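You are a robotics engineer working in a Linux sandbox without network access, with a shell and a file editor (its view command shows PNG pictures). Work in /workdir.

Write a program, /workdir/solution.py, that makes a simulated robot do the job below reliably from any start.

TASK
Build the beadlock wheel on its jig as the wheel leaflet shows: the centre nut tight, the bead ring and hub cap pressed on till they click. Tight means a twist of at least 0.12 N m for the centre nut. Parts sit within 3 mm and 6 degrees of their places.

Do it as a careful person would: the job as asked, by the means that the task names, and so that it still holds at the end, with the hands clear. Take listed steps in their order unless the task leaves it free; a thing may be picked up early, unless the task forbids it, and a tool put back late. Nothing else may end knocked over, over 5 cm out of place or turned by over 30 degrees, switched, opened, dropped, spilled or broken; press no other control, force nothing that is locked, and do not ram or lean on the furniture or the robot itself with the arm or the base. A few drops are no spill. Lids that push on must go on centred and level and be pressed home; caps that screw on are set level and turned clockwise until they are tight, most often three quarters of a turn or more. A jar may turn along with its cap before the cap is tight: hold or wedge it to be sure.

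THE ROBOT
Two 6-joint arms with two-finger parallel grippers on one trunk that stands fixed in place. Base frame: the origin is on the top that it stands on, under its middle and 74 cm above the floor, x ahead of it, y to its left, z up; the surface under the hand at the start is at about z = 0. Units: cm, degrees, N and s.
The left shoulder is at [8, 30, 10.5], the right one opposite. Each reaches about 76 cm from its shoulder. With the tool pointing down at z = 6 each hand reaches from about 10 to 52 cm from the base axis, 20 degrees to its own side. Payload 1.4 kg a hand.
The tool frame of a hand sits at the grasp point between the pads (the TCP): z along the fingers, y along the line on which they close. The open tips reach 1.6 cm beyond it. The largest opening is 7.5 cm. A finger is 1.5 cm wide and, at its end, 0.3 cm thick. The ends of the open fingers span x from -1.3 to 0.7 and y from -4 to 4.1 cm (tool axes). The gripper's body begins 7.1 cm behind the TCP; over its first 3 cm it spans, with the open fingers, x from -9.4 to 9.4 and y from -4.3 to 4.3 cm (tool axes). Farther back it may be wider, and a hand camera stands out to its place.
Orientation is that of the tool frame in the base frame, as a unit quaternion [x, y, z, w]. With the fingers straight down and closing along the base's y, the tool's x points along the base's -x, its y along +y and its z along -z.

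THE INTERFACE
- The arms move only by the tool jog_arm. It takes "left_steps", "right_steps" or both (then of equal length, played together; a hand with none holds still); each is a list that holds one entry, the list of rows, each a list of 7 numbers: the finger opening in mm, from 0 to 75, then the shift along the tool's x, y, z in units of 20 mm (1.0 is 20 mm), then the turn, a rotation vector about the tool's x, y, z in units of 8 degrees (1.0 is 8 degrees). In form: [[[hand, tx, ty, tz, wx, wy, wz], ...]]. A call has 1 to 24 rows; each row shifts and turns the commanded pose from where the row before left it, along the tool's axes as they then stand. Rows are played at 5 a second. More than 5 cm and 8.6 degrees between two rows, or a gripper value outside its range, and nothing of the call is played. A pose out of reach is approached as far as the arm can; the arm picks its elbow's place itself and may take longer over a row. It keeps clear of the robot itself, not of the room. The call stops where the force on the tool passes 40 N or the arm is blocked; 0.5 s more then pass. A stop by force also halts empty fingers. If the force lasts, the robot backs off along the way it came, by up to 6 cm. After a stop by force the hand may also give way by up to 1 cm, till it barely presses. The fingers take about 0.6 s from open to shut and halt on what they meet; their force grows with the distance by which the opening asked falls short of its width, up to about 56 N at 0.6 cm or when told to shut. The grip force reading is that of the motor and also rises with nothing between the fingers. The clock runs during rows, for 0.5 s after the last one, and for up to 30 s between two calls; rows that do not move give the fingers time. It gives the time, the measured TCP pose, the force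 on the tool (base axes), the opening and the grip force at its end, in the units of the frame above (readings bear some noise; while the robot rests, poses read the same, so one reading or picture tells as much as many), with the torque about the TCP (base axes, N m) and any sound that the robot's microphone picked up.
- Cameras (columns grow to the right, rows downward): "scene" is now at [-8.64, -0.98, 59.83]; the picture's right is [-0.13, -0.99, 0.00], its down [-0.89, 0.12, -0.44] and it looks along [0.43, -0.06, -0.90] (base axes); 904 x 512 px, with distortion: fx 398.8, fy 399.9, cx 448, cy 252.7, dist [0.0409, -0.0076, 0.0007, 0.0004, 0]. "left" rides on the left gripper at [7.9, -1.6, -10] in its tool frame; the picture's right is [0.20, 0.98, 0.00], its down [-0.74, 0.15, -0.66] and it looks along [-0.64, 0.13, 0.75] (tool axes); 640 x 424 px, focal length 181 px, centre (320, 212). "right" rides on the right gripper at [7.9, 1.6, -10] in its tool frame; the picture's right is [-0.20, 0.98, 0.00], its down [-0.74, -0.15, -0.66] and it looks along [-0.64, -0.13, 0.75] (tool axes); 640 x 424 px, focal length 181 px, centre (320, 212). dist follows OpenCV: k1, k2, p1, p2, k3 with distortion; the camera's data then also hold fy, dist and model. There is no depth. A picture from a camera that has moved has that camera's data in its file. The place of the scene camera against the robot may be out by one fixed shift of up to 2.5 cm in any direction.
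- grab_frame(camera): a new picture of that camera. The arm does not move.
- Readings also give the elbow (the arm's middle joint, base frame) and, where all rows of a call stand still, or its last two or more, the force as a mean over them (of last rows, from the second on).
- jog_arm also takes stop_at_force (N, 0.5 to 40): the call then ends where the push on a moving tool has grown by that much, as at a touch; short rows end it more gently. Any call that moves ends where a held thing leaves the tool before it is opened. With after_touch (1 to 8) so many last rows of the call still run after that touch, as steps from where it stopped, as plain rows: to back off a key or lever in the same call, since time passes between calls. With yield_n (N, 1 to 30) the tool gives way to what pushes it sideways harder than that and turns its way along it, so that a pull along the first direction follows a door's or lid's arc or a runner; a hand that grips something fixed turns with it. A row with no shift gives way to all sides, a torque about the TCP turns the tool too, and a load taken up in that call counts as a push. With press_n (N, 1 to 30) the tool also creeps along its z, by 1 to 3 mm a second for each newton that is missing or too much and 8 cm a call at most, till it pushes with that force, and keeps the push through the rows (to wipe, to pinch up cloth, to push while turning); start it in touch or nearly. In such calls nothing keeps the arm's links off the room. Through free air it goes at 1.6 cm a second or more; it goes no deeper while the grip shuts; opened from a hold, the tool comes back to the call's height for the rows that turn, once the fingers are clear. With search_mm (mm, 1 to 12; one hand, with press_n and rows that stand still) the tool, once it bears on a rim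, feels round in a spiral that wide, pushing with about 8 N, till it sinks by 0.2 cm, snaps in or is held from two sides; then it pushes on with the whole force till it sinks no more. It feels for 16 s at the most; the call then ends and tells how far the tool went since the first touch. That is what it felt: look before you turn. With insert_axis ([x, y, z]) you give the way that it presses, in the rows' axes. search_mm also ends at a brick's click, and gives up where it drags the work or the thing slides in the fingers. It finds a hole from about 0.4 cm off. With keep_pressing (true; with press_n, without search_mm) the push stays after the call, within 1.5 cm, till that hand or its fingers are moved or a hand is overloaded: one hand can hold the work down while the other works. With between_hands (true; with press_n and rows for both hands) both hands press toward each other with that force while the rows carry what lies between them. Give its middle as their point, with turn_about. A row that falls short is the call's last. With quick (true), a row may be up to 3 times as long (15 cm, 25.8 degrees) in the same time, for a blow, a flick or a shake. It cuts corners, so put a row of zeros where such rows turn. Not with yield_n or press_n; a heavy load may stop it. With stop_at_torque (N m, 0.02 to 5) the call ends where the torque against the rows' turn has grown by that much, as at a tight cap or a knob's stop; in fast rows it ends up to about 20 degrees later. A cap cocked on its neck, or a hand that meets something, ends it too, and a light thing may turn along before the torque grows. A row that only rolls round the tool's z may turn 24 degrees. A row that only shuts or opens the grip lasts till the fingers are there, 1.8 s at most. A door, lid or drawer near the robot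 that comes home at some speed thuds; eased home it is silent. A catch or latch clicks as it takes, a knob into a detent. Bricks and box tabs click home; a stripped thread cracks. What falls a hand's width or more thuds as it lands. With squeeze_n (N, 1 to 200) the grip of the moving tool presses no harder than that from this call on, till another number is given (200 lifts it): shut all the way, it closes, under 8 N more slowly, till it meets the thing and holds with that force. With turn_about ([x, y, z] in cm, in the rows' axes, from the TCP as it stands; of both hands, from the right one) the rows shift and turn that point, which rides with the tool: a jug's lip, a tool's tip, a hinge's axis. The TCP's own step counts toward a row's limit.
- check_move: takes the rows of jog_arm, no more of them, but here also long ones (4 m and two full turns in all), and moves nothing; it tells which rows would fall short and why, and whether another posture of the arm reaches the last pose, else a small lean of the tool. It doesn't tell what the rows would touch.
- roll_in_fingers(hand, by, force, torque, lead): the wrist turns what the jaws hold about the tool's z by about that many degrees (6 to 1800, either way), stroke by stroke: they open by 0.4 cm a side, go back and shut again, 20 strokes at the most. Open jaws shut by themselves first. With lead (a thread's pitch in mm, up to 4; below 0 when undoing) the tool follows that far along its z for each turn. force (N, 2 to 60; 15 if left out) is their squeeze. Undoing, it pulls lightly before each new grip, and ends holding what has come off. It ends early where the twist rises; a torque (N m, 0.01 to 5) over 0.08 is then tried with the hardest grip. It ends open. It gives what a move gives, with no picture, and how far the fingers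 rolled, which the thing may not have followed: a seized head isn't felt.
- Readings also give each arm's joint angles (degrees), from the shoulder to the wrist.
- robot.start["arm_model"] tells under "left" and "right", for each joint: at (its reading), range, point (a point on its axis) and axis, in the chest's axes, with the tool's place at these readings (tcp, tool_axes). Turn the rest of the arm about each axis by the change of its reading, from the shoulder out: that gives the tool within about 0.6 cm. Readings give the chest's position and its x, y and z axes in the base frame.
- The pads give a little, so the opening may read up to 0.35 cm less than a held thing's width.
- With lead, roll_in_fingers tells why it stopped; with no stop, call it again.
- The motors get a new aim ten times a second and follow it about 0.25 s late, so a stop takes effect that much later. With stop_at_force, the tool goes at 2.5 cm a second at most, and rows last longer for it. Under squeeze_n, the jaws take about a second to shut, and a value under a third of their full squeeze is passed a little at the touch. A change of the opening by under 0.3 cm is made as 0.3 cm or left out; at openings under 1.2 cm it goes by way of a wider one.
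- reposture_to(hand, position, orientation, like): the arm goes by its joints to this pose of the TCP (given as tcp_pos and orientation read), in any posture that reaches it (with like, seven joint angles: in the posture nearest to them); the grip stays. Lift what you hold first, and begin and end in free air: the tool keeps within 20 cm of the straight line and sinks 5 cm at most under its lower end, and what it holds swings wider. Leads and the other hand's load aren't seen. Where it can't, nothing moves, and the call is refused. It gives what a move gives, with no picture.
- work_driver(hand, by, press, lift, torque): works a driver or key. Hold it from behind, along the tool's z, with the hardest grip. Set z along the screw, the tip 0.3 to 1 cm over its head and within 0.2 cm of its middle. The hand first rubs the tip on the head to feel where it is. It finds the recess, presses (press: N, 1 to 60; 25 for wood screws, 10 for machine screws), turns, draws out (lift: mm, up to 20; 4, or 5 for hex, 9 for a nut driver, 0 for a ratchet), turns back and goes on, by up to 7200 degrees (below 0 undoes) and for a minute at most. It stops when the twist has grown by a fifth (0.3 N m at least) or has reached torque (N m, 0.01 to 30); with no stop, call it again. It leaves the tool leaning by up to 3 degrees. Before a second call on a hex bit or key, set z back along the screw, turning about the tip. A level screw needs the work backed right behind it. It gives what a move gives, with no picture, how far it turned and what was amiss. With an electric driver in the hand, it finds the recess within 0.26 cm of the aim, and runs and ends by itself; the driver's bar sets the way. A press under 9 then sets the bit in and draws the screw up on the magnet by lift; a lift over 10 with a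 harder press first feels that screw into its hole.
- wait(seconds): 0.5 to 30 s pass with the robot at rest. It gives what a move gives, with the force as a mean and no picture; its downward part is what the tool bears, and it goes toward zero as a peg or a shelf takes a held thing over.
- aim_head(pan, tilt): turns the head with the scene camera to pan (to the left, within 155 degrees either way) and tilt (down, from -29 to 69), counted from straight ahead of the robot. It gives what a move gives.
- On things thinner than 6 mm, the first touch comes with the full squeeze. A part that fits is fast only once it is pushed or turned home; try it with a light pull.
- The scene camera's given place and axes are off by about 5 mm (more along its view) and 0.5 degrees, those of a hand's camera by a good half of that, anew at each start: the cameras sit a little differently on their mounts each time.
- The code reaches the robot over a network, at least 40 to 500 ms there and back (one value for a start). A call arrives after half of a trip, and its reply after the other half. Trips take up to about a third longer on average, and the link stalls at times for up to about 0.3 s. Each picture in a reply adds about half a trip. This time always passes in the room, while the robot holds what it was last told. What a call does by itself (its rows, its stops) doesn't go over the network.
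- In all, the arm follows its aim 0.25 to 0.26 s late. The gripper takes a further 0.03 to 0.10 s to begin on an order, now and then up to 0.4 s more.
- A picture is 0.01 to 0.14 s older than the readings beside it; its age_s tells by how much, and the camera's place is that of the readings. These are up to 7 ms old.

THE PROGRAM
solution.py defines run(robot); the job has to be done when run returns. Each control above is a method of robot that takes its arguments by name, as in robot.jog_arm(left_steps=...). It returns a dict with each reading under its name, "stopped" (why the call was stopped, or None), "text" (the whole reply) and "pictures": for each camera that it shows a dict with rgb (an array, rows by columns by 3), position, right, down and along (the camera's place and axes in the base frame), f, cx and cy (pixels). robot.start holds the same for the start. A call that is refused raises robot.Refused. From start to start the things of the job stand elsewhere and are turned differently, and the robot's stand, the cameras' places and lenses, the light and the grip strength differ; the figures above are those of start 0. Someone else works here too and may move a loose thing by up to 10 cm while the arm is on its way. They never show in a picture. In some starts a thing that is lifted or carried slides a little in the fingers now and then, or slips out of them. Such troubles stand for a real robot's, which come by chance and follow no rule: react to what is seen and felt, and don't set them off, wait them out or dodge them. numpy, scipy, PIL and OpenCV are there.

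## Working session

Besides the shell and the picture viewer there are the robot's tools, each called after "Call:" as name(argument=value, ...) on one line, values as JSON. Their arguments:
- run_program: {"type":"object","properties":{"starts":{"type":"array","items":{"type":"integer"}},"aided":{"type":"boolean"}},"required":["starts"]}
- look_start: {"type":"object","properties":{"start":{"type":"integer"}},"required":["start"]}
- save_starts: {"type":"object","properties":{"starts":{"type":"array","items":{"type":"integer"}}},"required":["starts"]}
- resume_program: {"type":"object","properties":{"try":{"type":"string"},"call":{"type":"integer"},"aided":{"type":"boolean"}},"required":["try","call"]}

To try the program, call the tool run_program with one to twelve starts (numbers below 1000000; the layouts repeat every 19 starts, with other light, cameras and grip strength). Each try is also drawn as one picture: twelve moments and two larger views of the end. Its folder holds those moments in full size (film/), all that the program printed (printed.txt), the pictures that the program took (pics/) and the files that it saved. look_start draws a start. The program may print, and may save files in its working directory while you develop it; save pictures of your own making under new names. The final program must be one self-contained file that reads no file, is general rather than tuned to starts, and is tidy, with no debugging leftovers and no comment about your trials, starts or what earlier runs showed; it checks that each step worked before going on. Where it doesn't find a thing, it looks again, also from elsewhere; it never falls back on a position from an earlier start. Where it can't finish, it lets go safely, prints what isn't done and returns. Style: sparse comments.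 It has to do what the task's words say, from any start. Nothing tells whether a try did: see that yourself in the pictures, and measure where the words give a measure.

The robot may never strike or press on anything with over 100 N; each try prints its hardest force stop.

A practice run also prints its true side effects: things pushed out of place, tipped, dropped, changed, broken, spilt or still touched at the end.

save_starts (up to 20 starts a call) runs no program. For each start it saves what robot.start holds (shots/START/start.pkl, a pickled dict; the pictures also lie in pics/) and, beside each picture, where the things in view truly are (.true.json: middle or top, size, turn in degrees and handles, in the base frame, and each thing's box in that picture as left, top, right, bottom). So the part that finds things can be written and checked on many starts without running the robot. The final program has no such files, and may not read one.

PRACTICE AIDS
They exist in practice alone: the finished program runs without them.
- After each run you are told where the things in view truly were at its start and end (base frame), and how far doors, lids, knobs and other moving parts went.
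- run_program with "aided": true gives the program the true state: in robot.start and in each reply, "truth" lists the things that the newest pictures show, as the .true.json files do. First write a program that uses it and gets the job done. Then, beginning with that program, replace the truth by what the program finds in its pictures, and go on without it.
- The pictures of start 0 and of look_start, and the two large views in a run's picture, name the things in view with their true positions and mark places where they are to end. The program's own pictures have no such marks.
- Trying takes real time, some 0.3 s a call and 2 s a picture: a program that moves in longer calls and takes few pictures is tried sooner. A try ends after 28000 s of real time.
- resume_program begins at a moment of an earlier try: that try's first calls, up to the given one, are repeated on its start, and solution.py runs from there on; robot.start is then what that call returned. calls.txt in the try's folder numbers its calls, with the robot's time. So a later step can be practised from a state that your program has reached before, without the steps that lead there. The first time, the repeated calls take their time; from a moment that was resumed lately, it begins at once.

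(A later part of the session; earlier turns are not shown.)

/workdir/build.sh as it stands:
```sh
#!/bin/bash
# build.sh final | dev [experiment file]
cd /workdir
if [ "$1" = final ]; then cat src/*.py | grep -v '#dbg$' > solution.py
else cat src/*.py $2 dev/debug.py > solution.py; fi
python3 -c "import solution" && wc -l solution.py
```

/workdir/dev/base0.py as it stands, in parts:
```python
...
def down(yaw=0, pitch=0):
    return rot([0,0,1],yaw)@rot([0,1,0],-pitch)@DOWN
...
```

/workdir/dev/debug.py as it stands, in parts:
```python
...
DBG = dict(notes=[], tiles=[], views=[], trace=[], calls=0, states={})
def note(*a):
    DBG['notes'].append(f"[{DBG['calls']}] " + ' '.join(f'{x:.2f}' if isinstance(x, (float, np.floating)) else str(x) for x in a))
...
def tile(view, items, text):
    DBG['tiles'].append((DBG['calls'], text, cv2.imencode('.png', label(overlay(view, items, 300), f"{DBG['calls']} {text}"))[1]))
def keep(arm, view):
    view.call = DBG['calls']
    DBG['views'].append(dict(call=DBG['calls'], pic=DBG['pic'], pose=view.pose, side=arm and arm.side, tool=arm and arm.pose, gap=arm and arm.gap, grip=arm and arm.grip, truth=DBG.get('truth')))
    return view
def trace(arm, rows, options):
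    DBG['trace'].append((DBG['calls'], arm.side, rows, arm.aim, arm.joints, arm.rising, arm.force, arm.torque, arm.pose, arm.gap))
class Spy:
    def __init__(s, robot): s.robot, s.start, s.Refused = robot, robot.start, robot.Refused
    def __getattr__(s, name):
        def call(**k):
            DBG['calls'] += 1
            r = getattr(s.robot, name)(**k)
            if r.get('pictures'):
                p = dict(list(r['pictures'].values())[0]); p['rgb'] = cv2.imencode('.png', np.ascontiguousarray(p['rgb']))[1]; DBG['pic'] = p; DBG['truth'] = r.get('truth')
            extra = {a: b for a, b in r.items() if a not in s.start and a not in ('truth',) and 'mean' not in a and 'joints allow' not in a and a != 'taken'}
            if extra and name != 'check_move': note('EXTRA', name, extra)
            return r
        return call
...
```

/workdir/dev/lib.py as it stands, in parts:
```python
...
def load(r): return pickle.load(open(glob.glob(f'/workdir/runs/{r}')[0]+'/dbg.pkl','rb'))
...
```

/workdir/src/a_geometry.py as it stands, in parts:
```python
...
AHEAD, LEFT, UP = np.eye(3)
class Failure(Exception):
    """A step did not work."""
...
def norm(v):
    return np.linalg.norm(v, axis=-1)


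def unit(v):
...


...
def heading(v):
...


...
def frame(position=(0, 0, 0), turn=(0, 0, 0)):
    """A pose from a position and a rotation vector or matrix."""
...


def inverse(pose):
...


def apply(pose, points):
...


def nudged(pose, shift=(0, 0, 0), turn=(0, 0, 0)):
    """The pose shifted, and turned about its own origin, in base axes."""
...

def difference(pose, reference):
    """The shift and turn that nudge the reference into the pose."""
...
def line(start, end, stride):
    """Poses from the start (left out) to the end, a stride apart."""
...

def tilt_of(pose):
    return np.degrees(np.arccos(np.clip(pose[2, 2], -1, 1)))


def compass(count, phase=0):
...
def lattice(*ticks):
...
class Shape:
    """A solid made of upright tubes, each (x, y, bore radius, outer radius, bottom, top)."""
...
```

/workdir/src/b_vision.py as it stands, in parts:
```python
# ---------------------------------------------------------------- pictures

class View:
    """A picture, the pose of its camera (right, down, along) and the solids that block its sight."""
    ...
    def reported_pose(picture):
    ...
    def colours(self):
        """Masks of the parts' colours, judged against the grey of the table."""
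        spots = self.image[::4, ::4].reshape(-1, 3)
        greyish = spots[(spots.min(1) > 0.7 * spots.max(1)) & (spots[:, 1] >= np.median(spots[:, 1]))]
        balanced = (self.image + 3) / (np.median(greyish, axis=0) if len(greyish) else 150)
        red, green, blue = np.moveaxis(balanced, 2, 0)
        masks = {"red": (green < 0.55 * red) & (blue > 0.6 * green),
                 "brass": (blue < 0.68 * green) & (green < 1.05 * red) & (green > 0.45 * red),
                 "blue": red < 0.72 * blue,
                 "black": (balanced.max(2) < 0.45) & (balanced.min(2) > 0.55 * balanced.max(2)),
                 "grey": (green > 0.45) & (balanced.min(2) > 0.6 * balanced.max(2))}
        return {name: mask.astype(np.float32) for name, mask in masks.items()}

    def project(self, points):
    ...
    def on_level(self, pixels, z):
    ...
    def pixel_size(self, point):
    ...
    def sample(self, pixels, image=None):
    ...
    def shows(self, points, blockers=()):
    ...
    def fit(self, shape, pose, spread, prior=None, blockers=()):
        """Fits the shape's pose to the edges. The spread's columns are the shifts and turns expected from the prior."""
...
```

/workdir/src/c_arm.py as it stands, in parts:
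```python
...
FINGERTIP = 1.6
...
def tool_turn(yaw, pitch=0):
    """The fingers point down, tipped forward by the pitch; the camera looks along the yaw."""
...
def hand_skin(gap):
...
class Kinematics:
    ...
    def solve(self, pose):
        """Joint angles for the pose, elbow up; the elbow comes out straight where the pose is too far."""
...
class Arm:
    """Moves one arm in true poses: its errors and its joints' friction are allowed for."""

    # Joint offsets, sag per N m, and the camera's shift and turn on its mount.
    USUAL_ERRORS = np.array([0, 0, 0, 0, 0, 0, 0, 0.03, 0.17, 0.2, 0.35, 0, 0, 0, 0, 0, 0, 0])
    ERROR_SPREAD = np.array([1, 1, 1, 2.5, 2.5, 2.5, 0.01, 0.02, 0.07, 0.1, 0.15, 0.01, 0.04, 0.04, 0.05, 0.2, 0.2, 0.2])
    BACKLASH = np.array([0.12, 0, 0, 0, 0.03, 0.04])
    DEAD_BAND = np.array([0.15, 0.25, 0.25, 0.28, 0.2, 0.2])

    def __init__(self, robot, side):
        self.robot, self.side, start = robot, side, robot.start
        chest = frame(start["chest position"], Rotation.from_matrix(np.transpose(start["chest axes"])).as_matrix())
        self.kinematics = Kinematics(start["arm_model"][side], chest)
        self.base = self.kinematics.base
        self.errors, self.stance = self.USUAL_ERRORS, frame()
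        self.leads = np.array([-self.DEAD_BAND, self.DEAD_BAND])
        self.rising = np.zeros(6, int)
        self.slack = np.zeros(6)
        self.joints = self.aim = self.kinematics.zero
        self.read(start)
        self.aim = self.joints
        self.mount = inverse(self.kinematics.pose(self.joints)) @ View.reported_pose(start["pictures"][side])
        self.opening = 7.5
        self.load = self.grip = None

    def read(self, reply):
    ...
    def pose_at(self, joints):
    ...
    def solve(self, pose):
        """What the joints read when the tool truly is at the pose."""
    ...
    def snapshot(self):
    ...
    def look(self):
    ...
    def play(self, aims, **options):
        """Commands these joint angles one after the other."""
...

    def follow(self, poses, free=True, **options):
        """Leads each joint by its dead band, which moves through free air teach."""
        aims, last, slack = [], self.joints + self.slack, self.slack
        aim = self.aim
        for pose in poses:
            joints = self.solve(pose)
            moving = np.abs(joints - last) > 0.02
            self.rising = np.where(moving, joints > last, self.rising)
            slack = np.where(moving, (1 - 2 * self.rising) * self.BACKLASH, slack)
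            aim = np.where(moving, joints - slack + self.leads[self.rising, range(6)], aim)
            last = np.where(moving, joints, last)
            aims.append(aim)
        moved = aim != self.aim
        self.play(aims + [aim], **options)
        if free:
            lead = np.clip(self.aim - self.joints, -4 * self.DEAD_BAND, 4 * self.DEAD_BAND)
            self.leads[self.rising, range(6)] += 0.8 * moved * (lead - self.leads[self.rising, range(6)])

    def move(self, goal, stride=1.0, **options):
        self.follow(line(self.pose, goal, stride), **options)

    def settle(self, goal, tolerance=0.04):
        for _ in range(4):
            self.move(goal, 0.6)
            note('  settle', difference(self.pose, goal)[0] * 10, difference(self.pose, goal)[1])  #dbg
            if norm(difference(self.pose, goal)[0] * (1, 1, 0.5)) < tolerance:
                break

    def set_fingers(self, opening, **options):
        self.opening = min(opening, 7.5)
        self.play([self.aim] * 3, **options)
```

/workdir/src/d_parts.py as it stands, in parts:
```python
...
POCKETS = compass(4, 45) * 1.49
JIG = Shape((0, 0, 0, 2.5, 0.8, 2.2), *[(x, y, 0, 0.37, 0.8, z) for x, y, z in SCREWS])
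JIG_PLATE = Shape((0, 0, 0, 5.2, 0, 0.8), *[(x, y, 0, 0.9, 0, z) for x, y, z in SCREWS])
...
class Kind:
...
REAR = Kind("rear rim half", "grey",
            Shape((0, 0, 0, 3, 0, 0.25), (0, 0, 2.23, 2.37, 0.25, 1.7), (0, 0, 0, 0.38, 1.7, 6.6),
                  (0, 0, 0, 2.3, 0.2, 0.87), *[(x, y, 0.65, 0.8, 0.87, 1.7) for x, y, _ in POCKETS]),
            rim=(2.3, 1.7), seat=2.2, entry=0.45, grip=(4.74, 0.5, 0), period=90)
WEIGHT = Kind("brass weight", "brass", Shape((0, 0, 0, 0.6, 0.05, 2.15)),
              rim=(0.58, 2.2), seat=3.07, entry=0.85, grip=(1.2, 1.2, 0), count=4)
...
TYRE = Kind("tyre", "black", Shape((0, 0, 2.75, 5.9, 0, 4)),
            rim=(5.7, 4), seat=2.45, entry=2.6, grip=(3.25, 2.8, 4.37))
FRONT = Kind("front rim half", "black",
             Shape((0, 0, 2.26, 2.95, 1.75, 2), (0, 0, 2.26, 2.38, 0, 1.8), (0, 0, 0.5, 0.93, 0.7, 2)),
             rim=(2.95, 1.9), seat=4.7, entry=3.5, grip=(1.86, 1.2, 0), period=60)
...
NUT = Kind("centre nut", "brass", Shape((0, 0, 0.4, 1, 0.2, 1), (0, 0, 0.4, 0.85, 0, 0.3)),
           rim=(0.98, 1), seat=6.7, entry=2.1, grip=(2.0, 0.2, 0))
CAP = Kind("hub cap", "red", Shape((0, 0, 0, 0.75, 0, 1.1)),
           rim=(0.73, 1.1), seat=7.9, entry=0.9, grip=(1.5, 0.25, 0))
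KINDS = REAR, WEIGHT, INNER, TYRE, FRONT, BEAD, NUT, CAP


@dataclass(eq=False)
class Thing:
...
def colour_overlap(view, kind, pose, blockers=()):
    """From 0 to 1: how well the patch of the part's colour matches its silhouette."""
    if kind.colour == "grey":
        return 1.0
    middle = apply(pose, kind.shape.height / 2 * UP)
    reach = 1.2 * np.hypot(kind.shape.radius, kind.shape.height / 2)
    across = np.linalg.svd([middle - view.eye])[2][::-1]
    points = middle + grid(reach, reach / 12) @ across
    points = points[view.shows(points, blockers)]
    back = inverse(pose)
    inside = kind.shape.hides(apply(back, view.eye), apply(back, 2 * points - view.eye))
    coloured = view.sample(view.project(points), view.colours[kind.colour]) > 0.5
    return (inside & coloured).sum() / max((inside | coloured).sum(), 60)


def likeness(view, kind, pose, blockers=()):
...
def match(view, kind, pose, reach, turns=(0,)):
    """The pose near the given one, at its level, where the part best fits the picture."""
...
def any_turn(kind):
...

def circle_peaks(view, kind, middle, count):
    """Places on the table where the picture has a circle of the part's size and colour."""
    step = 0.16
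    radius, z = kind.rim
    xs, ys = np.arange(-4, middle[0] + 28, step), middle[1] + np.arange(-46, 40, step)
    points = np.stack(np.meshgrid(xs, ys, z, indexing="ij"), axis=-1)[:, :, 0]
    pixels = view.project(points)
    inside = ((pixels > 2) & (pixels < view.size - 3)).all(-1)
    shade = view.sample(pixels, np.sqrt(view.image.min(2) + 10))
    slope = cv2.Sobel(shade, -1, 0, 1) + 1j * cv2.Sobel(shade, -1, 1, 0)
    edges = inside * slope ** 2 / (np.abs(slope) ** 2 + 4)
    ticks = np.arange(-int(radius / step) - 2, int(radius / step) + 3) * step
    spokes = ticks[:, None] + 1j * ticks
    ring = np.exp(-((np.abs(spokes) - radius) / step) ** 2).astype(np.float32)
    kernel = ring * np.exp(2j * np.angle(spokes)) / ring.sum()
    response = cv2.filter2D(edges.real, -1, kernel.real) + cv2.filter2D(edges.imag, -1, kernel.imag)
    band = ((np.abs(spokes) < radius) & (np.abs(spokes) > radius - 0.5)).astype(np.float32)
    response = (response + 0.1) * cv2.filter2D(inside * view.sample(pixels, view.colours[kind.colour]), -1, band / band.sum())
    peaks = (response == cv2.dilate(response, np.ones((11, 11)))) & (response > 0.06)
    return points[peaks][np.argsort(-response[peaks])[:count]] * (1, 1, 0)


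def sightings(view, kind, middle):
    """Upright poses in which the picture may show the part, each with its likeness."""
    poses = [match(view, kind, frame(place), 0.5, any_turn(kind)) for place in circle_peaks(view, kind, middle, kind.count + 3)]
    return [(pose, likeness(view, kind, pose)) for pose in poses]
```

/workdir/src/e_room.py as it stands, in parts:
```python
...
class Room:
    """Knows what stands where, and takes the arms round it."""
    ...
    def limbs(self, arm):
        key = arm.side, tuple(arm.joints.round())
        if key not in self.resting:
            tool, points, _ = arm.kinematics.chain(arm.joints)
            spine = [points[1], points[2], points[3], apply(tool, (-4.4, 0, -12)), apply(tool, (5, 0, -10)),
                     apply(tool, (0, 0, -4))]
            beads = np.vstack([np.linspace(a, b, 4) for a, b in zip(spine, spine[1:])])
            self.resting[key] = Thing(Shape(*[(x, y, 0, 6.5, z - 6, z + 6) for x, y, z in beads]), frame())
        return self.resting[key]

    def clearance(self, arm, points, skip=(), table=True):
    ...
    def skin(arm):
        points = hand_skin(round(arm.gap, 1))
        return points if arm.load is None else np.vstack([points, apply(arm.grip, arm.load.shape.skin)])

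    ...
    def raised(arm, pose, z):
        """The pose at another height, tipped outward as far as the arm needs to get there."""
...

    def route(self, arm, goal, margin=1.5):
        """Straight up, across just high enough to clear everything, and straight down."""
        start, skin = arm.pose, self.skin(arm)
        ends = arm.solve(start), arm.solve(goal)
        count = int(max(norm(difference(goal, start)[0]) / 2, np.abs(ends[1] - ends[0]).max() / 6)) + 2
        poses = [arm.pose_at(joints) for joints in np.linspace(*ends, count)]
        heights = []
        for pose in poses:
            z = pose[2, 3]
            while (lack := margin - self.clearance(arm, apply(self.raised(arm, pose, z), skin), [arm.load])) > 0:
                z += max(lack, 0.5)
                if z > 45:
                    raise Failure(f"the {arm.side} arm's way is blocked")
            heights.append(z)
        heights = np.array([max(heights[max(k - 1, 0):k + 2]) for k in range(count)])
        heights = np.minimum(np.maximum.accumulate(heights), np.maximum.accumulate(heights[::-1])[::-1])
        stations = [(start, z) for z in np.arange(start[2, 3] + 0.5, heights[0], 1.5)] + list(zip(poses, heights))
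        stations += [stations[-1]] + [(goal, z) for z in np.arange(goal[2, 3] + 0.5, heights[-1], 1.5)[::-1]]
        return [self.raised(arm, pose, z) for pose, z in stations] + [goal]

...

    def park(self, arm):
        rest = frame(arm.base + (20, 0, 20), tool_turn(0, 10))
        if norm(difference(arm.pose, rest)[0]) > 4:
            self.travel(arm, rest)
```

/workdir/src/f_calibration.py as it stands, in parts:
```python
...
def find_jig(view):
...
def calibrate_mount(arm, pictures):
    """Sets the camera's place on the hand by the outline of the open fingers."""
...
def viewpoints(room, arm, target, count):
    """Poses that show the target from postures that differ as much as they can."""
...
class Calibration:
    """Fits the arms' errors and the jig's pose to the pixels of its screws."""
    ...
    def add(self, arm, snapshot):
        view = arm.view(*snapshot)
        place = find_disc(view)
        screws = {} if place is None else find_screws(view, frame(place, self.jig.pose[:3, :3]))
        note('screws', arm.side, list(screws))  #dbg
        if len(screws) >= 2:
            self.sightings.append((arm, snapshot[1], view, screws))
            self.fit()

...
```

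View /workdir/v/a.png

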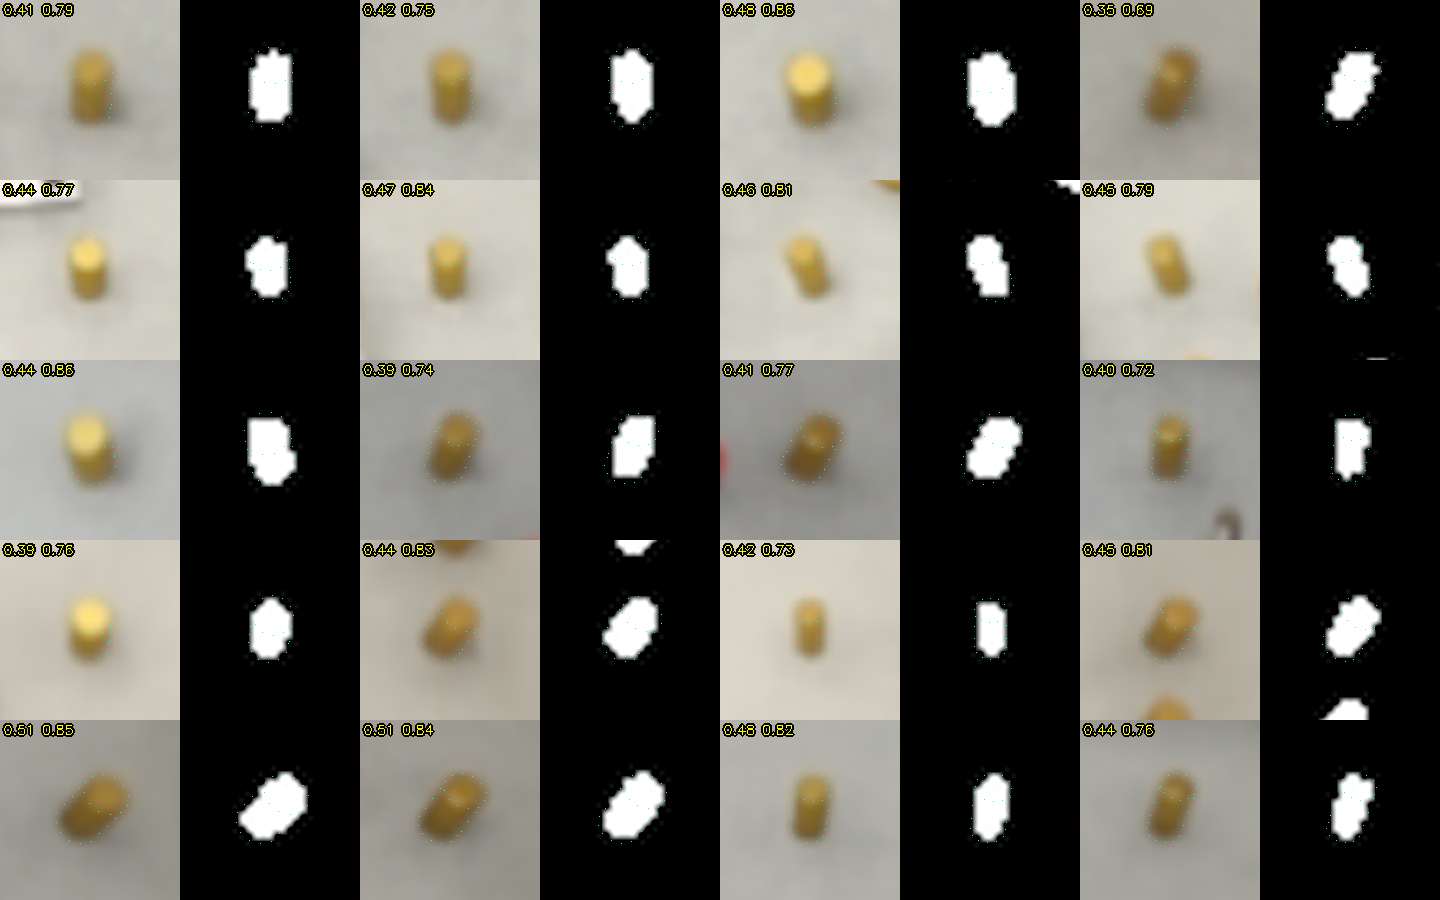

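```bash
cd /workdir && python3 - <<'E'
s=open('src/d_parts.py').read()
i=s.index('def sightings')
s=s[:i]+'''def blob_places(view, kind, middle):
    """Places on the table where the picture has a patch of about the part's size and colour."""
    _, _, stats, centres = cv2.connectedComponentsWithStats(view.colours[kind.colour].astype(np.uint8))
    places = view.on_level(centres[1:], kind.shape.height / 2) * (1, 1, 0)
    return [place for place, area in zip(places, stats[1:, cv2.CC_STAT_AREA])
            if area > 12 and 0.6 < area * view.pixel_size(place) ** 2 < 9 and norm(place - middle) < 60]


def sightings(view, kind, middle):
    """Upright poses in which the picture may show the part, each with its likeness."""
    found = []
    for place in (blob_places if kind.shape.radius < 1.5 else circle_places)(view, kind, middle):
        pose = match(view, kind, frame(place), 0.5, any_turn(kind))
        score = likeness(view, kind, pose)
        if score > 0.12 and not (kind is CAP and likeness(view, THUMB_NUT, match(view, THUMB_NUT, pose, 0.3)) > score):
            found.append((pose, score))
    return found


def tally(views, kind, middle):
    """The poses on which several pictures agree, each with its support."""
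    groups = []
    for view in views:
        for pose, score in sightings(view, kind, middle):
            weight = score ** 2 / view.pixel_size(pose[:3, 3])
            group = next((group for group in groups if norm(group[0][0][:3, 3] - pose[:3, 3]) < 1), None)
            if group is None:
                groups.append([(pose, score, weight, view)])
            elif group[-1][3] is not view:
                group.append((pose, score, weight, view))
    agreed = []
    for group in groups:
        poses, scores, weights, _ = zip(*group)
        if len(group) > 1:
            place = np.average([pose[:3, 3] for pose in poses], axis=0, weights=weights)
            support = np.mean(sorted(scores)[-3:]) * len(group) / (len(group) + 1)
            agreed.append((frame(place, poses[np.argmax(weights)][:3, :3]), support))
    return agreed


def spoke_turn(view, pose):
    """The front half's pose, turned so that its x axis runs between two spokes."""
    spokes = compass(72)
    points = apply(pose, (spokes * np.linspace(1.2, 2.1, 7)[:, None, None] + 0.9 * UP).reshape(-1, 3))
    seen = view.shows(points, [(FRONT.shape, pose)])
    shade = np.log(view.sample(view.project(points)).mean(1) + 10)
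    wave = np.tile(np.exp(6j * np.radians(heading(spokes.T))), 7)
    phase = np.angle(((shade - np.average(shade, weights=seen + 1e-9)) * seen) @ wave, deg=True)
    return pose @ frame(turn=phase / 6 * UP)


def pinpoint(view, kind, pose, reach):
    """The part's exact pose on the table from a close picture, and its likeness."""
    pose = match(view, kind, pose, reach, any_turn(kind))
    pose, _ = view.fit(kind.shape, pose, [0.15, 0.15, 0, 0, 0, 5 * (kind is REAR)])
    return spoke_turn(view, pose) if kind is FRONT else pose, likeness(view, kind, pose)
'''
s=s.replace("def circle_peaks(view, kind, middle, count):","def circle_places(view, kind, middle):").replace("[:count]] * (1, 1, 0)","[:4]] * (1, 1, 0)")
s=s.replace('''    if kind.colour == "grey":
        return 1.0
''','').replace('''    return (inside & coloured).sum() / max((inside | coloured).sum(), 60)''','''    either = inside if kind.colour == "grey" else inside | coloured
    return (inside & coloured).sum() / max(either.sum(), 60)''')
s=s.replace("BEAD, NUT, CAP\n",'''BEAD, NUT, CAP
THUMB_NUT = Kind("gearbox's thumb nut", "red", Shape((0, 0, 0.25, 0.9, 0, 1.2)), (), 0, 0, ())
''')
open('src/d_parts.py','w').write(s)
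s=open('src/b_vision.py').read()
s=s.replace('"grey": (green > 0.45) & (balanced.min(2) > 0.6','"grey": (green > 0.3) & (balanced.min(2) > 0.55')
open('src/b_vision.py','w').write(s)

s=open('src/c_arm.py').read()
i=s.index('    def follow(self')
s=s[:i]+'''    def follow(self, poses, free=True, **options):
        """Leads each joint by its dead band. A move through free air also shows how far the aim is off."""
        aims, aim, last = [], self.aim, self.joints + self.slack
        for pose in poses:
            joints = self.solve(pose)
            sense = np.sign(joints - last) * (np.abs(joints - last) > 0.08)
            aim = np.where(sense, joints + self.bias + sense * (self.DEAD_BAND + self.BACKLASH), aim)
            last = np.where(sense, joints, last)
            aims.append(aim)
        moved = aim != self.aim
        self.play(aims + [aim], **options)
        if free:
            self.bias += 0.5 * moved * np.clip(last - self.joints - self.slack, -0.8, 0.8)

    def move(self, goal, stride=1.0, **options):
        self.follow(eased(self.pose, line(self.pose, goal, stride)), **options)

    def settle(self, goal, tolerance=0.06, sway=0.3):
        """The joints stick over short ways, so each try takes a run-up."""
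        for _ in range(4):
            miss = difference(self.pose, goal)[0]
            note('  settle', miss * 10, difference(self.pose, goal)[1])  #dbg
            if norm(miss * (1, 1, 0.3)) < tolerance and norm(difference(self.pose, goal)[1]) < 0.7:
                break
            across = unit(np.cross(goal[:3, 3] - self.base, UP))
            aside = sway * np.sign(miss @ across) * (abs(miss @ across) > 0.6 * tolerance)
            start = nudged(goal, 0.7 * UP + aside * across)
            self.follow(line(self.pose, start, 1.5) + [start] + eased(start, line(start, goal, 0.4)))

    def set_fingers(self, opening, **options):
        self.opening = min(opening, 7.5)
        self.play([self.aim] * 3, **options)
'''
s=s.replace('''        self.leads = np.array([-self.DEAD_BAND, self.DEAD_BAND])
        self.rising = np.zeros(6, int)
        self.slack = np.zeros(6)
''','''        self.bias, self.slack = np.zeros(6), np.zeros(6)
''').replace("DEAD_BAND = np.array([0.15, 0.25, 0.25, 0.28, 0.2, 0.2])","DEAD_BAND = np.array([0.14, 0.25, 0.25, 0.25, 0.18, 0.2])")
open('src/c_arm.py','w').write(s)
s=open('src/a_geometry.py').read()
s=s.replace('''def tilt_of''','''def eased(start, poses):
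    """The same way, with its last stride slowed down."""
    shift, turn = difference(([start] + poses)[-2], poses[-1])
    return poses[:-1] + [nudged(poses[-1], shift * left, turn * left) for left in (0.45, 0.15, 0)]


def tilt_of''')
open('src/a_geometry.py','w').write(s)
s=open('src/e_room.py').read()
s=s.replace("stations += [stations[-1]] + [(goal","stations += [(goal").replace("return [self.raised(arm, pose, z) for pose, z in stations] + [goal]","poses = [self.raised(arm, pose, z) for pose, z in stations]\n        return eased(start, poses[:-1 if norm(difference(poses[-1], goal)[0]) < 0.6 else None] + [goal])")
s=s.replace("(x, y, 0, 6.5, z - 6, z + 6)","(x, y, 0, 8, z - 7, z + 7)").replace("(20, 0, 20), tool_turn(0, 10)","(17, 0, 21), tool_turn(0, 10)").replace("hand_skin(round(arm.gap, 1))","hand_skin(round(max(arm.gap, arm.opening), 1))")
open('src/e_room.py','w').write(s)
s=open('dev/debug.py').read()
s=s.replace("arm.rising","arm.bias.copy()")
s=s.replace("class Spy:",'''def checkpoint(job, name):
    note('=====', name)
    import io
    class P(pickle.Pickler):
        def persistent_id(s, o):
            if isinstance(o, Spy): return 'robot'
            if isinstance(o, type) and o.__name__ in ('Job', 'Arm', 'Room', 'Thing', 'Shape', 'Kinematics', 'Bench', 'Handling'): return o.__name__
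            if isinstance(o, Kind): return 'K' + str(KINDS.index(o))
    f = io.BytesIO(); job.room.resting = {}; P(f).dump(job); DBG['states'][DBG['calls']] = f.getvalue()
def restore(robot, blob):
    import io
    class U(pickle.Unpickler):
        def persistent_load(s, i): return robot if i == 'robot' else globals()[i] if i in globals() else KINDS[int(i[1:])]
    job = U(io.BytesIO(blob)).load()
    for t in job.room.things:
        if t.kind: t.shape = t.kind.shape
    return job
class Spy:''')
open('dev/debug.py','w').write(s)
E
cat > src/g_bench.py <<'E'


# ---------------------------------------------------------------- keeping track of the bench

class Bench:
    """Finds the jig and the parts, and keeps their poses up to date."""

    def __init__(self, robot, room):
        self.robot, self.room = robot, room
        self.workers, self.loose, self.fitted = [], [], []
        self.jig = None
        self.scene_shift = frame()

    def scene(self):
        picture = self.robot.grab_frame(camera="scene")["pictures"]["scene"]
        return keep(None, View(picture, self.scene_shift @ View.reported_pose(picture)))  #dbg
        return View(picture, self.scene_shift @ View.reported_pose(picture))

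    def set_up(self):
        for arm in self.room.arms:
            self.room.park(arm)
        for pan in (None, 0, -40, 40):
            if pan is not None:
                self.robot.aim_head(pan=pan, tilt=58)
            scene = self.scene()
            if (guess := find_jig(scene)) is not None:
                break
        else:
            raise Failure("the jig was not found")
        self.jig = Thing(JIG, guess)
        views = self.calibrate()
        self.scene_shift = frame(self.jig.place - guess[:3, 3])
        scene.pose = self.scene_shift @ scene.pose
        self.room.things += [self.jig, Thing(JIG_PLATE, self.jig.pose)]
        self.survey(views + [scene], KINDS)

    def calibrate(self):
        calibration, shots = Calibration(self.room.arms, self.jig), {}
        for arm in self.room.arms:
            shots[arm] = []
            for pose in viewpoints(self.room, arm, self.jig.place + UP, 10):
                self.room.travel(arm, pose)
                shots[arm].append(arm.snapshot())
                keep(arm, arm.view(*shots[arm][-1])); DBG['views'][-1]['joints'] = shots[arm][-1][1]  #dbg
            if shots[arm]:
                calibrate_mount(arm, [picture for picture, *_ in shots[arm]])
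                if sum(calibration.add(arm, shot) for shot in shots[arm]) >= 5:
                    self.workers.append(arm)
                note('cal', arm.side, arm.errors[:6], calibration.values[:6], calibration.rms.max(), len(calibration.rms), self.jig.place)  #dbg
                self.room.park(arm)
        if not self.workers:
            raise Failure("neither hand's camera could make out the jig")
        for e, v in zip([e for e in DBG['views'] if 'joints' in e], [arm.view(*shot) for arm in shots for shot in shots[arm]]): e.update(pose=v.pose, tool=v.blockers[0][1])  #dbg
        return [arm.view(*shot) for arm in shots for shot in shots[arm]]

    def missing(self, kind):
        return kind.count - sum(thing.kind is kind for thing in self.room.things)

    def forget(self, part):
        self.loose.remove(part)
        self.room.things.remove(part)

    def survey(self, views, kinds):
        found = [(support, pose, kind) for kind in kinds for pose, support in tally(views, kind, self.jig.place)]
        for support, pose, kind in sorted(found, key=lambda entry: -entry[0]):
            free = all(norm(thing.place[:2] - pose[:2, 3]) > thing.shape.radius + kind.shape.radius - 0.5
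                       for thing in self.loose + [self.jig])
            note('found' if support > 0.15 and free and self.missing(kind) else '  spurned', kind.name, pose[:2, 3], support)  #dbg
            if support > 0.15 and free and self.missing(kind):
                self.loose.append(Thing(kind.shape, pose, kind))
                self.room.things.append(self.loose[-1])
        corners = [thing.place + sign * (thing.shape.radius + 3) for thing in self.loose for sign in (-1, 1)]
        corners += [self.jig.place - 14, self.jig.place + 14, *(self.room.surveyed or [])]
        self.room.surveyed = np.min(corners, axis=0), np.max(corners, axis=0)

    def confirm(self, view, part, reach=1.0):
        pose, score = pinpoint(view, part.kind, part.pose, reach)
        note('confirm', part.kind.name, *difference(pose, part.pose), score)  #dbg
        tile(view, [(part.shape, pose)], f'confirm {score:.2f}')  #dbg
        if score > 0.15:
            part.pose = pose
        return score > 0.15

    def seats(self, kind):
        """The poses in which the part would be in its place."""
        if kind is not WEIGHT:
            return [self.jig.pose @ frame(kind.seat * UP, turn * UP) for turn in np.arange(0, 360, kind.period or 15)]
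        places = apply(self.fitted[0].pose, POCKETS) * (1, 1, 0) + kind.seat * UP
        taken = [part.place for part in self.fitted if part.kind is WEIGHT]
        return [frame(place) for place in places if all(norm(place - other) > 1 for other in taken)]

    def locate_wheel(self, view, blockers=()):
        """How far from its known place the jig, with the rear half on it, appears in this picture."""
        tubes = [JIG.tubes]
        for rear in self.fitted[:1]:
            local = inverse(self.jig.pose) @ rear.pose
            tubes.append(rear.shape.tubes + local[2, 3] * np.array([0, 0, 0, 0, 1, 1]))
            tubes[-1][:, :2] = apply(local, rear.shape.tubes[:, :3] * (1, 1, 0))[:, :2]
        blockers = [*blockers, *((part.shape, part.pose) for part in self.fitted[1:])]
        shape = Shape(*np.vstack(tubes))
        pose, score = view.fit(shape, self.jig.pose, [0.08, 0.08, 0.04, 0, 0, 0], blockers=blockers)
        tile(view, blockers[:1] + [(shape, pose)] + blockers[1:], f'wheel {score:.2f}')  #dbg
        note('  wheel', (pose[:3, 3] - self.jig.place) * 10, score)  #dbg
        return (pose[:3, 3] - self.jig.place) * (score > 0.25)
E
sed -i 's/            self.fit()$/            self.fit()\n        return len(screws) >= 2/; /note(.screws/d' src/f_calibration.py
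cat > src/h_handling.py <<'E'


# ---------------------------------------------------------------- picking and placing

PAD = np.array([0, 0, FINGERTIP - 0.45])
GRIP_ROOM = 1.3


class Dropped(Failure):
    """The part is not in the fingers."""


def grasps(part, yaws, pitch):
    _, height, offset = part.kind.grip
    lowest = max(apply(frame(turn=-pitch * LEFT), lattice((-0.55, 0.6), [0], [FINGERTIP]) - PAD)[:, 2])
    turns = [tool_turn(yaw, pitch) for yaw in yaws]
    return [frame(part.place + (height + lowest) * UP + turn @ (side * LEFT - PAD), turn)
            for turn in turns for side in {offset, -offset}]


class Handling:
    def __init__(self, bench):
        self.bench, self.room = bench, bench.room

    def cost(self, arm, pose, gap, rise, skip):
        """How awkward a pose is, if the tool must also come straight down to it from the given rise."""
        joints = arm.solve(pose)
        margin = arm.kinematics.margin(joints)
        if margin < 3 or (margin := min(margin, arm.margin(nudged(pose, rise * UP)))) < 3:
            return np.inf
        room = self.room.clearance(arm, apply(pose, hand_skin(round(gap, 1))), skip, table=False)
        return (4 * max(1.6 - room, 0) ** 2 + 0.06 * max(8 - margin, 0) ** 2 + (joints[5] / 110) ** 2
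                + (joints[0] / 100) ** 2 + 0.2 * max(-20 - joints[1], 0))

    def best_seat(self, arm, part, grip):
        """The cost and pose of the seat that suits this grip best."""
        seats = self.bench.seats(part.kind)
        if part.kind is WEIGHT:
            # The stud has to pass between the fingers.
            facing = heading(inverse(grip)[:, 1]) - 90
            seats = [nudged(seat, turn=(heading(self.bench.jig.place - seat[:3, 3]) + turn - facing) * UP)
                     for seat in seats for turn in (0, 180)]
        skip = [part, self.bench.jig, *self.bench.fitted]
        costs = [self.cost(arm, seat @ inverse(grip), part.kind.grip[0] + GRIP_ROOM, part.kind.entry + 1.5, skip)
                 for seat in seats]
        return min(costs), seats[np.argmin(costs)]

    def plan(self, part):
        """The arm and grasp that serve best for both picking the part up and seating it."""
        best = np.inf, None, None
        for pitch, arm in itertools.product((0, 8, 16, 24, 32), self.bench.workers):
            floor = (pitch / 16) ** 2
            if floor > best[0]:
                break
            poses = grasps(part, heading(part.place - arm.base) + np.arange(-105, 106, 15), pitch)
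            costs = [floor + self.cost(arm, pose, part.kind.grip[0] + GRIP_ROOM, 2.5, [part])
                     + 0.5 * (norm(difference(pose, arm.pose)[1]) > 5) for pose in poses]
            for k in np.argsort(costs)[:6 if part.kind.period or part.kind is TYRE else 1]:
                if costs[k] < best[0]:
                    cost = costs[k] + self.best_seat(arm, part, inverse(poses[k]) @ part.pose)[0]
                    if cost < best[0]:
                        best = cost, arm, poses[k]
        if best[1] is None:
            raise Failure(f"no hand can bring the {part.kind.name} to the jig")
        note('plan', part.kind.name, best[1].side, best[0], 'pitch', 180 - tilt_of(best[2]), best[1].solve(best[2]))  #dbg
        return best[1:]

    def take_turn(self, arm):
        for other in self.room.arms:
            if other is not arm:
                self.room.park(other)

    def pick(self, part):
        kind = part.kind
        arm, grasp = self.plan(part)
        for _ in range(3):
            self.take_turn(arm)
            arm.opening = 7.5
            self.room.travel(arm, self.room.raised(arm, grasp, part.place[2] + kind.shape.height + FINGERTIP + 2))
            if not self.bench.confirm(arm.look(), part):
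                raise Dropped(f"the {kind.name} is not where it was")
            chosen, grasp = self.plan(part)
            if chosen is arm:
                break
            arm = chosen
        arm.opening = kind.grip[0] + GRIP_ROOM
        self.room.travel(arm, self.room.raised(arm, grasp, part.place[2] + kind.shape.height + FINGERTIP + 2))
        self.room.slide(arm, grasp)
        if not self.bench.confirm(arm.look(), part, 0.4):
            raise Dropped(f"the {kind.name} is not where it was")
        shift = min((difference(pose, grasp)[0] for pose in grasps(part, [heading(grasp[:, 1]) - 90], 180 - tilt_of(grasp))), key=norm)
        arm.settle(nudged(grasp, shift), 0.09, 0.2)
        arm.set_fingers(0, squeeze_n=25)
        arm.grip = inverse(arm.pose) @ part.pose
        arm.grip[1, 3] = np.sign(arm.grip[1, 3]) * kind.grip[2]
        note('gripped', arm.gap, arm.reply[arm.side + '_grip_force'], arm.grip[:3, 3])  #dbg
        if abs(arm.gap - kind.grip[0]) > 0.6:
            raise Dropped(f"the fingers missed the {kind.name}")
        arm.load = part
        return arm

    def check_hold(self, arm):
        if arm.gap < arm.load.kind.grip[0] - 0.8:
            raise Dropped(f"the {arm.load.kind.name} slipped out of the fingers")

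    def measure_grip(self, arm, view):
        """Fits the held part in the picture: it may have slid along the pads or pivoted between them."""
        kind, tool = arm.load.kind, arm.pose
        expected = tool @ arm.grip
        lever = expected[:3, 3] - apply(tool, PAD)
        spread = [np.r_[size * axis, 0, 0, 0] for size, axis in zip((0.15, 0.06, 0.06), tool[:3, :3].T)]
        spread += [size * np.r_[np.radians(np.cross(axis, lever)), axis]
                   for size, axis in zip((0.7, 2, 2 * (kind in (REAR, TYRE))), tool[:3, :3].T)]
        blockers = [(part.shape, part.pose) for part in self.bench.fitted]
        pose, score = view.fit(kind.shape, expected, np.transpose(spread), blockers=blockers)
        note('  grip', *(np.array(difference(inverse(tool) @ pose, arm.grip)) * [[10], [1]]), score, likeness(view, kind, pose, blockers), arm.gap)  #dbg
        arm.grip = inverse(tool) @ pose
        return pose

    @staticmethod
    def tool_for(arm, seat):
        """The tool's pose that holds the part at the seat."""
        return seat @ inverse(arm.grip)

    def line_up(self, arm, seat):
        """Holds the part just over its seat, by sight. Returns the tool's pose for the part seated."""
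        kind = arm.load.kind
        for _ in range(3):
            self.check_hold(arm)
            view = arm.look()
            held = self.measure_grip(arm, view)
            goal = self.tool_for(arm, nudged(seat, self.bench.locate_wheel(view, [(kind.shape, held)])))
            shift, turn = difference(goal, arm.pose)
            arm.settle(nudged(goal, (kind.entry + 0.5) * UP), sway=0.2)
            if norm(shift[:2]) < 0.3 and norm(turn) < 2:
                break
        return goal

    def work_in(self, arm, goal):
        """Lowers the part on the arm's own give, and circles where it catches."""
        radius = 0
        while radius < 0.55:
            height = arm.pose[2, 3] - goal[2, 3]
            push = nudged(goal, max(height - (0.6 if radius else 1.2), -0.4) * UP)
            circle = [nudged(push, radius * spoke) for spoke in compass(12)] + [push] if radius else []
            arm.follow(line(nudged(goal, height * UP), push, 0.25) + circle + [push], free=False)
            left = arm.pose[2, 3] - goal[2, 3]
            note('  work', radius, height, '->', difference(arm.pose, goal)[0] * 10, arm.force, arm.gap)  #dbg
            self.check_hold(arm)
            if left < 0.18:
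                return True
            radius = radius + 0.17 if left > push[2, 3] - goal[2, 3] + 0.3 else 0
        return False

    def place(self, arm):
        part = arm.load
        cost, seat = self.best_seat(arm, part, arm.grip)
        goal = self.tool_for(arm, seat)
        hover = nudged(goal, (part.kind.entry + 0.6) * UP)
        self.room.travel(arm, hover)
        for _ in range(2):
            goal = self.line_up(arm, seat)
            if self.work_in(arm, goal):
                break
            self.measure_grip(arm, arm.look())
            arm.move(nudged(goal, (part.kind.entry + 0.6) * UP))
        else:
            self.work_in(arm, goal)
            note("NOT SEATED")
        part.pose = seat

    def let_go(self, arm):
        part = arm.load
        arm.set_fingers(arm.gap + (0.55 if part.kind is WEIGHT else 0.9))
        arm.load = None
        self.bench.loose.remove(part)
        self.bench.fitted.append(part)
        self.room.rise(arm)
        arm.set_fingers(7.5)
        view = arm.look()
        others = [(other.shape, other.pose) for other in self.bench.fitted[:-1]]
        pose, score = view.fit(part.shape, part.pose, [0.15, 0.15, 0.15, 1, 1, 3 * (part.kind is REAR)], blockers=others)
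        note('seated', part.kind.name, *(np.array(difference(pose, part.pose)) * [[10], [1]]), score, likeness(view, part.kind, pose, others))  #dbg
        tile(view, [(part.shape, pose)] * 2 + others, 'seated')  #dbg
        if part.kind is REAR:
            part.pose = frame(part.place, heading(pose[:, 0]) * UP)
E
cat > src/i_job.py <<'E'


# ---------------------------------------------------------------- the job

class Job:
    def __init__(self, robot):
        self.room = Room([Arm(robot, side) for side in ("left", "right")])
        self.bench = Bench(robot, self.room)
        self.handling = Handling(self.bench)

    def build(self):
        if self.bench.jig is None:
            self.bench.set_up()
        for kind in KINDS[:5]:
            while sum(part.kind is kind for part in self.bench.fitted) < kind.count:
                checkpoint(self, kind.name)  #dbg
                part = next(part for part in self.bench.loose if part.kind is kind)
                arm = self.handling.pick(part)
                self.handling.place(arm)
                self.handling.let_go(arm)
        checkpoint(self, 'end')  #dbg
        for arm in self.room.arms:
            self.room.park(arm)


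def run(robot):
    job = Job(robot)
    if 'RESUME' in globals(): job = restore(robot, RESUME); DBG['calls'] = RESUME_AT  #dbg
    job.build()
E
python3 - <<'E'
s=open('/workdir/src/e_room.py').read()
i=s.index('    def route(self'); j=s.index('    def park')
s=s[:i]+'''    def clear_height(self, arm, pose, margin=1.5):
        skin, z = self.skin(arm), pose[2, 3]
        while (lack := margin - self.clearance(arm, apply(self.raised(arm, pose, z), skin), [arm.load])) > 0:
            z += max(lack, 0.4)
            if z > 45:
                raise Failure(f"the {arm.side} arm's way is blocked")
        return z

    def column(self, arm, pose, top):
        """Poses straight above the given one, from the bottom up."""
        heights = [z for z in pose[2, 3] + np.cumsum(np.minimum(0.5 + 0.3 * np.arange(40), 2)) if z < top - 0.2]
        return [self.raised(arm, pose, z) for z in heights]

    def rise(self, arm):
        top = self.clear_height(arm, arm.pose)
        arm.follow(eased(arm.pose, self.column(arm, arm.pose, top) + [self.raised(arm, arm.pose, top)]))

    def slide(self, arm, goal):
        """Straight down to a pose under the tool."""
        arm.follow(eased(arm.pose, self.column(arm, goal, arm.pose[2, 3])[::-1] + [goal]))

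    def travel(self, arm, goal):
        """Straight up, across just high enough to clear everything, and straight down."""
        start = arm.pose
        ends = arm.solve(start), arm.solve(goal)
        count = int(max(norm(difference(goal, start)[0]) / 2, np.abs(ends[1] - ends[0]).max() / 6)) + 2
        poses = [arm.pose_at(joints) for joints in np.linspace(*ends, count)]
        heights = [self.clear_height(arm, pose) for pose in poses]
        heights = np.array([max(heights[max(k - 1, 0):k + 2]) for k in range(count)])
        heights = np.minimum(np.maximum.accumulate(heights), np.maximum.accumulate(heights[::-1])[::-1])
        way = self.column(arm, start, heights[0]) + [self.raised(arm, pose, z) for pose, z in zip(poses, heights)]
        arm.follow(eased(start, eased(start, way) + self.column(arm, goal, heights[-1])[::-1] + [goal]))

'''+s[j:]
open('/workdir/src/e_room.py','w').write(s)
E
cat > resume.sh <<'E'
#!/bin/bash
# resume.sh TRY CALL [exp]: dev build that resumes from a checkpoint
cd /workdir; python3 - "$@" <<'P'
import sys,pickle
d=pickle.load(open(f'runs/{sys.argv[1]}/dbg.pkl','rb')); c=int(sys.argv[2])
open('/tmp/res.py','w').write((open(sys.argv[3]).read() if len(sys.argv)>3 else '')+f"\nRESUME={d['states'][c]!r}\nRESUME_AT={c}\n")
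P
./build.sh dev /tmp/res.py
E
chmod +x resume.sh; cat > dev/tiles.py <<'E'
import sys,pickle,cv2,numpy as np,glob
d=pickle.load(open(glob.glob(f'/workdir/runs/{sys.argv[1]}')[0]+'/dbg.pkl','rb'))
lo,hi=map(int,sys.argv[2:4]); key=sys.argv[4] if len(sys.argv)>4 else ''
ims=[cv2.imdecode(t[2],1) for t in d['tiles'] if lo<=t[0]<=hi and key in t[1]][:25]; c=min(5,len(ims))
while len(ims)%c: ims.append(ims[0]*0)
cv2.imwrite('/workdir/v/a.png',np.vstack([np.hstack(ims[i:i+c]) for i in range(0,len(ims),c)]))
E
./build.sh dev
```

```text
1318 solution.py
```

Call:
run_program(starts=[0,2], aided=true)

```text
start 0: the program ran to its end; ended at 0 s after 0 calls; force stops 0; side effects: none; picture: runs/013_start0/film.png
truly, at the start (base frame, cm): rear rim half middle [32.8, 15.9, 3.3], turned -74.0 degrees; brass weight middle [32.5, -8.9, 1.1], turned 11.0 degrees; brass weight middle [34.1, -4.5, 1.1], turned -111.0 degrees; brass weight middle [18.6, 0.1, 1.1], turned -89.0 degrees; brass weight middle [34.2, -25.6, 1.1], turned -179.0 degrees; inner ring middle [9.7, 6.4, 1.3], turned -72.0 degrees; crawler tyre middle [45.9, 16.9, 2.0], turned -179.0 degrees; front rim half middle [39.4, 2.5, 1.0], turned -169.0 degrees; bead ring middle [48.2, 4.0, 0.5], turned 155.0 degrees; centre nut middle [12.5, -11.5, 0.5], turned -163.0 degrees; hub cap middle [41.9, -5.8, 0.6], turned -73.0 degrees; thumb nut middle [42.2, 36.9, 0.6], turned -90.0 degrees; thumb nut middle [42.2, 41.9, 0.6], turned -90.0 degrees; scrap tray middle [30.2, 37.9, 1.1], turned -90.0 degrees; gearbox cover middle [41.7, 52.4, 1.7], turned -90.0 degrees; gearbox leaflet middle [63.1, 53.4, 13.3], turned -90.0 degrees
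truly, at the end (base frame, cm): rear rim half middle [32.8, 15.9, 3.3], turned -74.0 degrees; brass weight middle [32.5, -8.9, 1.1], turned 11.0 degrees; brass weight middle [34.1, -4.5, 1.1], turned -111.0 degrees; brass weight middle [18.6, 0.1, 1.1], turned -89.0 degrees; brass weight middle [34.2, -25.6, 1.1], turned -179.0 degrees; inner ring middle [9.7, 6.4, 1.3], turned -72.0 degrees; crawler tyre middle [45.9, 16.9, 2.0], turned -179.0 degrees; front rim half middle [39.4, 2.5, 1.0], turned -169.0 degrees; bead ring middle [48.2, 4.0, 0.5], turned 155.0 degrees; centre nut middle [12.5, -11.5, 0.5], turned -163.0 degrees; hub cap middle [41.9, -5.8, 0.6], turned -73.0 degrees; thumb nut middle [42.2, 36.9, 0.6], turned -90.0 degrees; thumb nut middle [42.2, 41.9, 0.6], turned -90.0 degrees; scrap tray middle [30.2, 37.9, 1.1], turned -90.0 degrees; gearbox cover middle [41.7, 52.4, 1.7], turned -90.0 degrees; gearbox leaflet middle [63.1, 53.4, 13.3], turned -90.0 degrees
        ~~~~^^^^^^^^^^^^
  File "solution.py", line 1250, in run
    job.build()
    ~~~~~~~~~^^
  File "solution.py", line 1234, in build
    self.bench.set_up()
    ~~~~~~~~~~~~~~~~~^^
  File "solution.py", line 952, in set_up
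    self.room.park(arm)
    ~~~~~~~~~~~~~~^^^^^
  File "solution.py", line 803, in park
    self.travel(arm, rest)
    ~~~~~~~~~~~^^^^^^^^^^^
  File "solution.py", line 798, in travel
    arm.follow(eased(start, eased(start, way) + self.column(arm, goal, heights[-1])[::-1] + [goal]))
    ~~~~~~~~~~^^^^^^^^^^^^^^^^^^^^^^^^^^^^^^^^^^^^^^^^^^^^^^^^^^^^^^^^^^^^^^^^^^^^^^^^^^^^^^^^^^^^^^
  File "solution.py", line 516, in follow
    self.play(aims + [aim], **options)
    ~~~~~~~~~^^^^^^^^^^^^^^^^^^^^^^^^^
  File "solution.py", line 494, in play
    raise Failure(f"a move is out of the {self.side} arm's reach")
<run_path>.Failure: a move is out of the left arm's reach

calls 0 pics 0 cpu 0

start 2: the program ran to its end; ended at 0 s after 0 calls; force stops 0; side effects: none; picture: runs/013_start2/film.png
truly, at the start (base frame, cm): rear rim half middle [24.3, -11.2, 3.3], turned 50.0 degrees; brass weight middle [22.3, -1.3, 1.1], turned 158.0 degrees; brass weight middle [32.3, -4.3, 1.1], turned 96.0 degrees; brass weight middle [35.6, 12.2, 1.1], turned 177.0 degrees; brass weight middle [41.1, 13.5, 1.1], turned 42.0 degrees; inner ring middle [23.9, 14.0, 1.3], turned -82.0 degrees; crawler tyre middle [35.9, 22.9, 2.0], turned 82.0 degrees; front rim half middle [41.6, 1.3, 1.0], turned -82.0 degrees; bead ring middle [16.7, 5.1, 0.5], turned 43.0 degrees; centre nut middle [40.3, 9.2, 0.5], turned -20.0 degrees; hub cap middle [25.9, -19.9, 0.6], turned -166.0 degrees; thumb nut middle [42.2, 36.9, 0.6], turned -90.0 degrees; thumb nut middle [42.2, 41.9, 0.6], turned -90.0 degrees; scrap tray middle [30.2, 37.9, 1.1], turned -90.0 degrees; gearbox cover middle [41.7, 52.4, 1.7], turned -90.0 degrees; gearbox leaflet middle [63.1, 53.4, 13.3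], turned -90.0 degrees
truly, at the end (base frame, cm): rear rim half middle [24.3, -11.2, 3.3], turned 50.0 degrees; brass weight middle [22.3, -1.3, 1.1], turned 158.0 degrees; brass weight middle [32.3, -4.3, 1.1], turned 96.0 degrees; brass weight middle [35.6, 12.2, 1.1], turned 177.0 degrees; brass weight middle [41.1, 13.5, 1.1], turned 42.0 degrees; inner ring middle [23.9, 14.0, 1.3], turned -82.0 degrees; crawler tyre middle [35.9, 22.9, 2.0], turned 82.0 degrees; front rim half middle [41.6, 1.3, 1.0], turned -82.0 degrees; bead ring middle [16.7, 5.1, 0.5], turned 43.0 degrees; centre nut middle [40.3, 9.2, 0.5], turned -20.0 degrees; hub cap middle [25.9, -19.9, 0.6], turned -166.0 degrees; thumb nut middle [42.2, 36.9, 0.6], turned -90.0 degrees; thumb nut middle [42.2, 41.9, 0.6], turned -90.0 degrees; scrap tray middle [30.2, 37.9, 1.1], turned -90.0 degrees; gearbox cover middle [41.7, 52.4, 1.7], turned -90.0 degrees; gearbox leaflet middle [63.1, 53.4, 13.3], turned -90.0 degrees
        ~~~~^^^^^^^^^^^^
  File "solution.py", line 1250, in run
    job.build()
    ~~~~~~~~~^^
  File "solution.py", line 1234, in build
    self.bench.set_up()
    ~~~~~~~~~~~~~~~~~^^
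  File "solution.py", line 952, in set_up
    self.room.park(arm)
    ~~~~~~~~~~~~~~^^^^^
  File "solution.py", line 803, in park
    self.travel(arm, rest)
    ~~~~~~~~~~~^^^^^^^^^^^
  File "solution.py", line 798, in travel
    arm.follow(eased(start, eased(start, way) + self.column(arm, goal, heights[-1])[::-1] + [goal]))
    ~~~~~~~~~~^^^^^^^^^^^^^^^^^^^^^^^^^^^^^^^^^^^^^^^^^^^^^^^^^^^^^^^^^^^^^^^^^^^^^^^^^^^^^^^^^^^^^^
  File "solution.py", line 516, in follow
    self.play(aims + [aim], **options)
    ~~~~~~~~~^^^^^^^^^^^^^^^^^^^^^^^^^
  File "solution.py", line 494, in play
    raise Failure(f"a move is out of the {self.side} arm's reach")
<run_path>.Failure: a move is out of the left arm's reach

calls 0 pics 0 cpu 0
```

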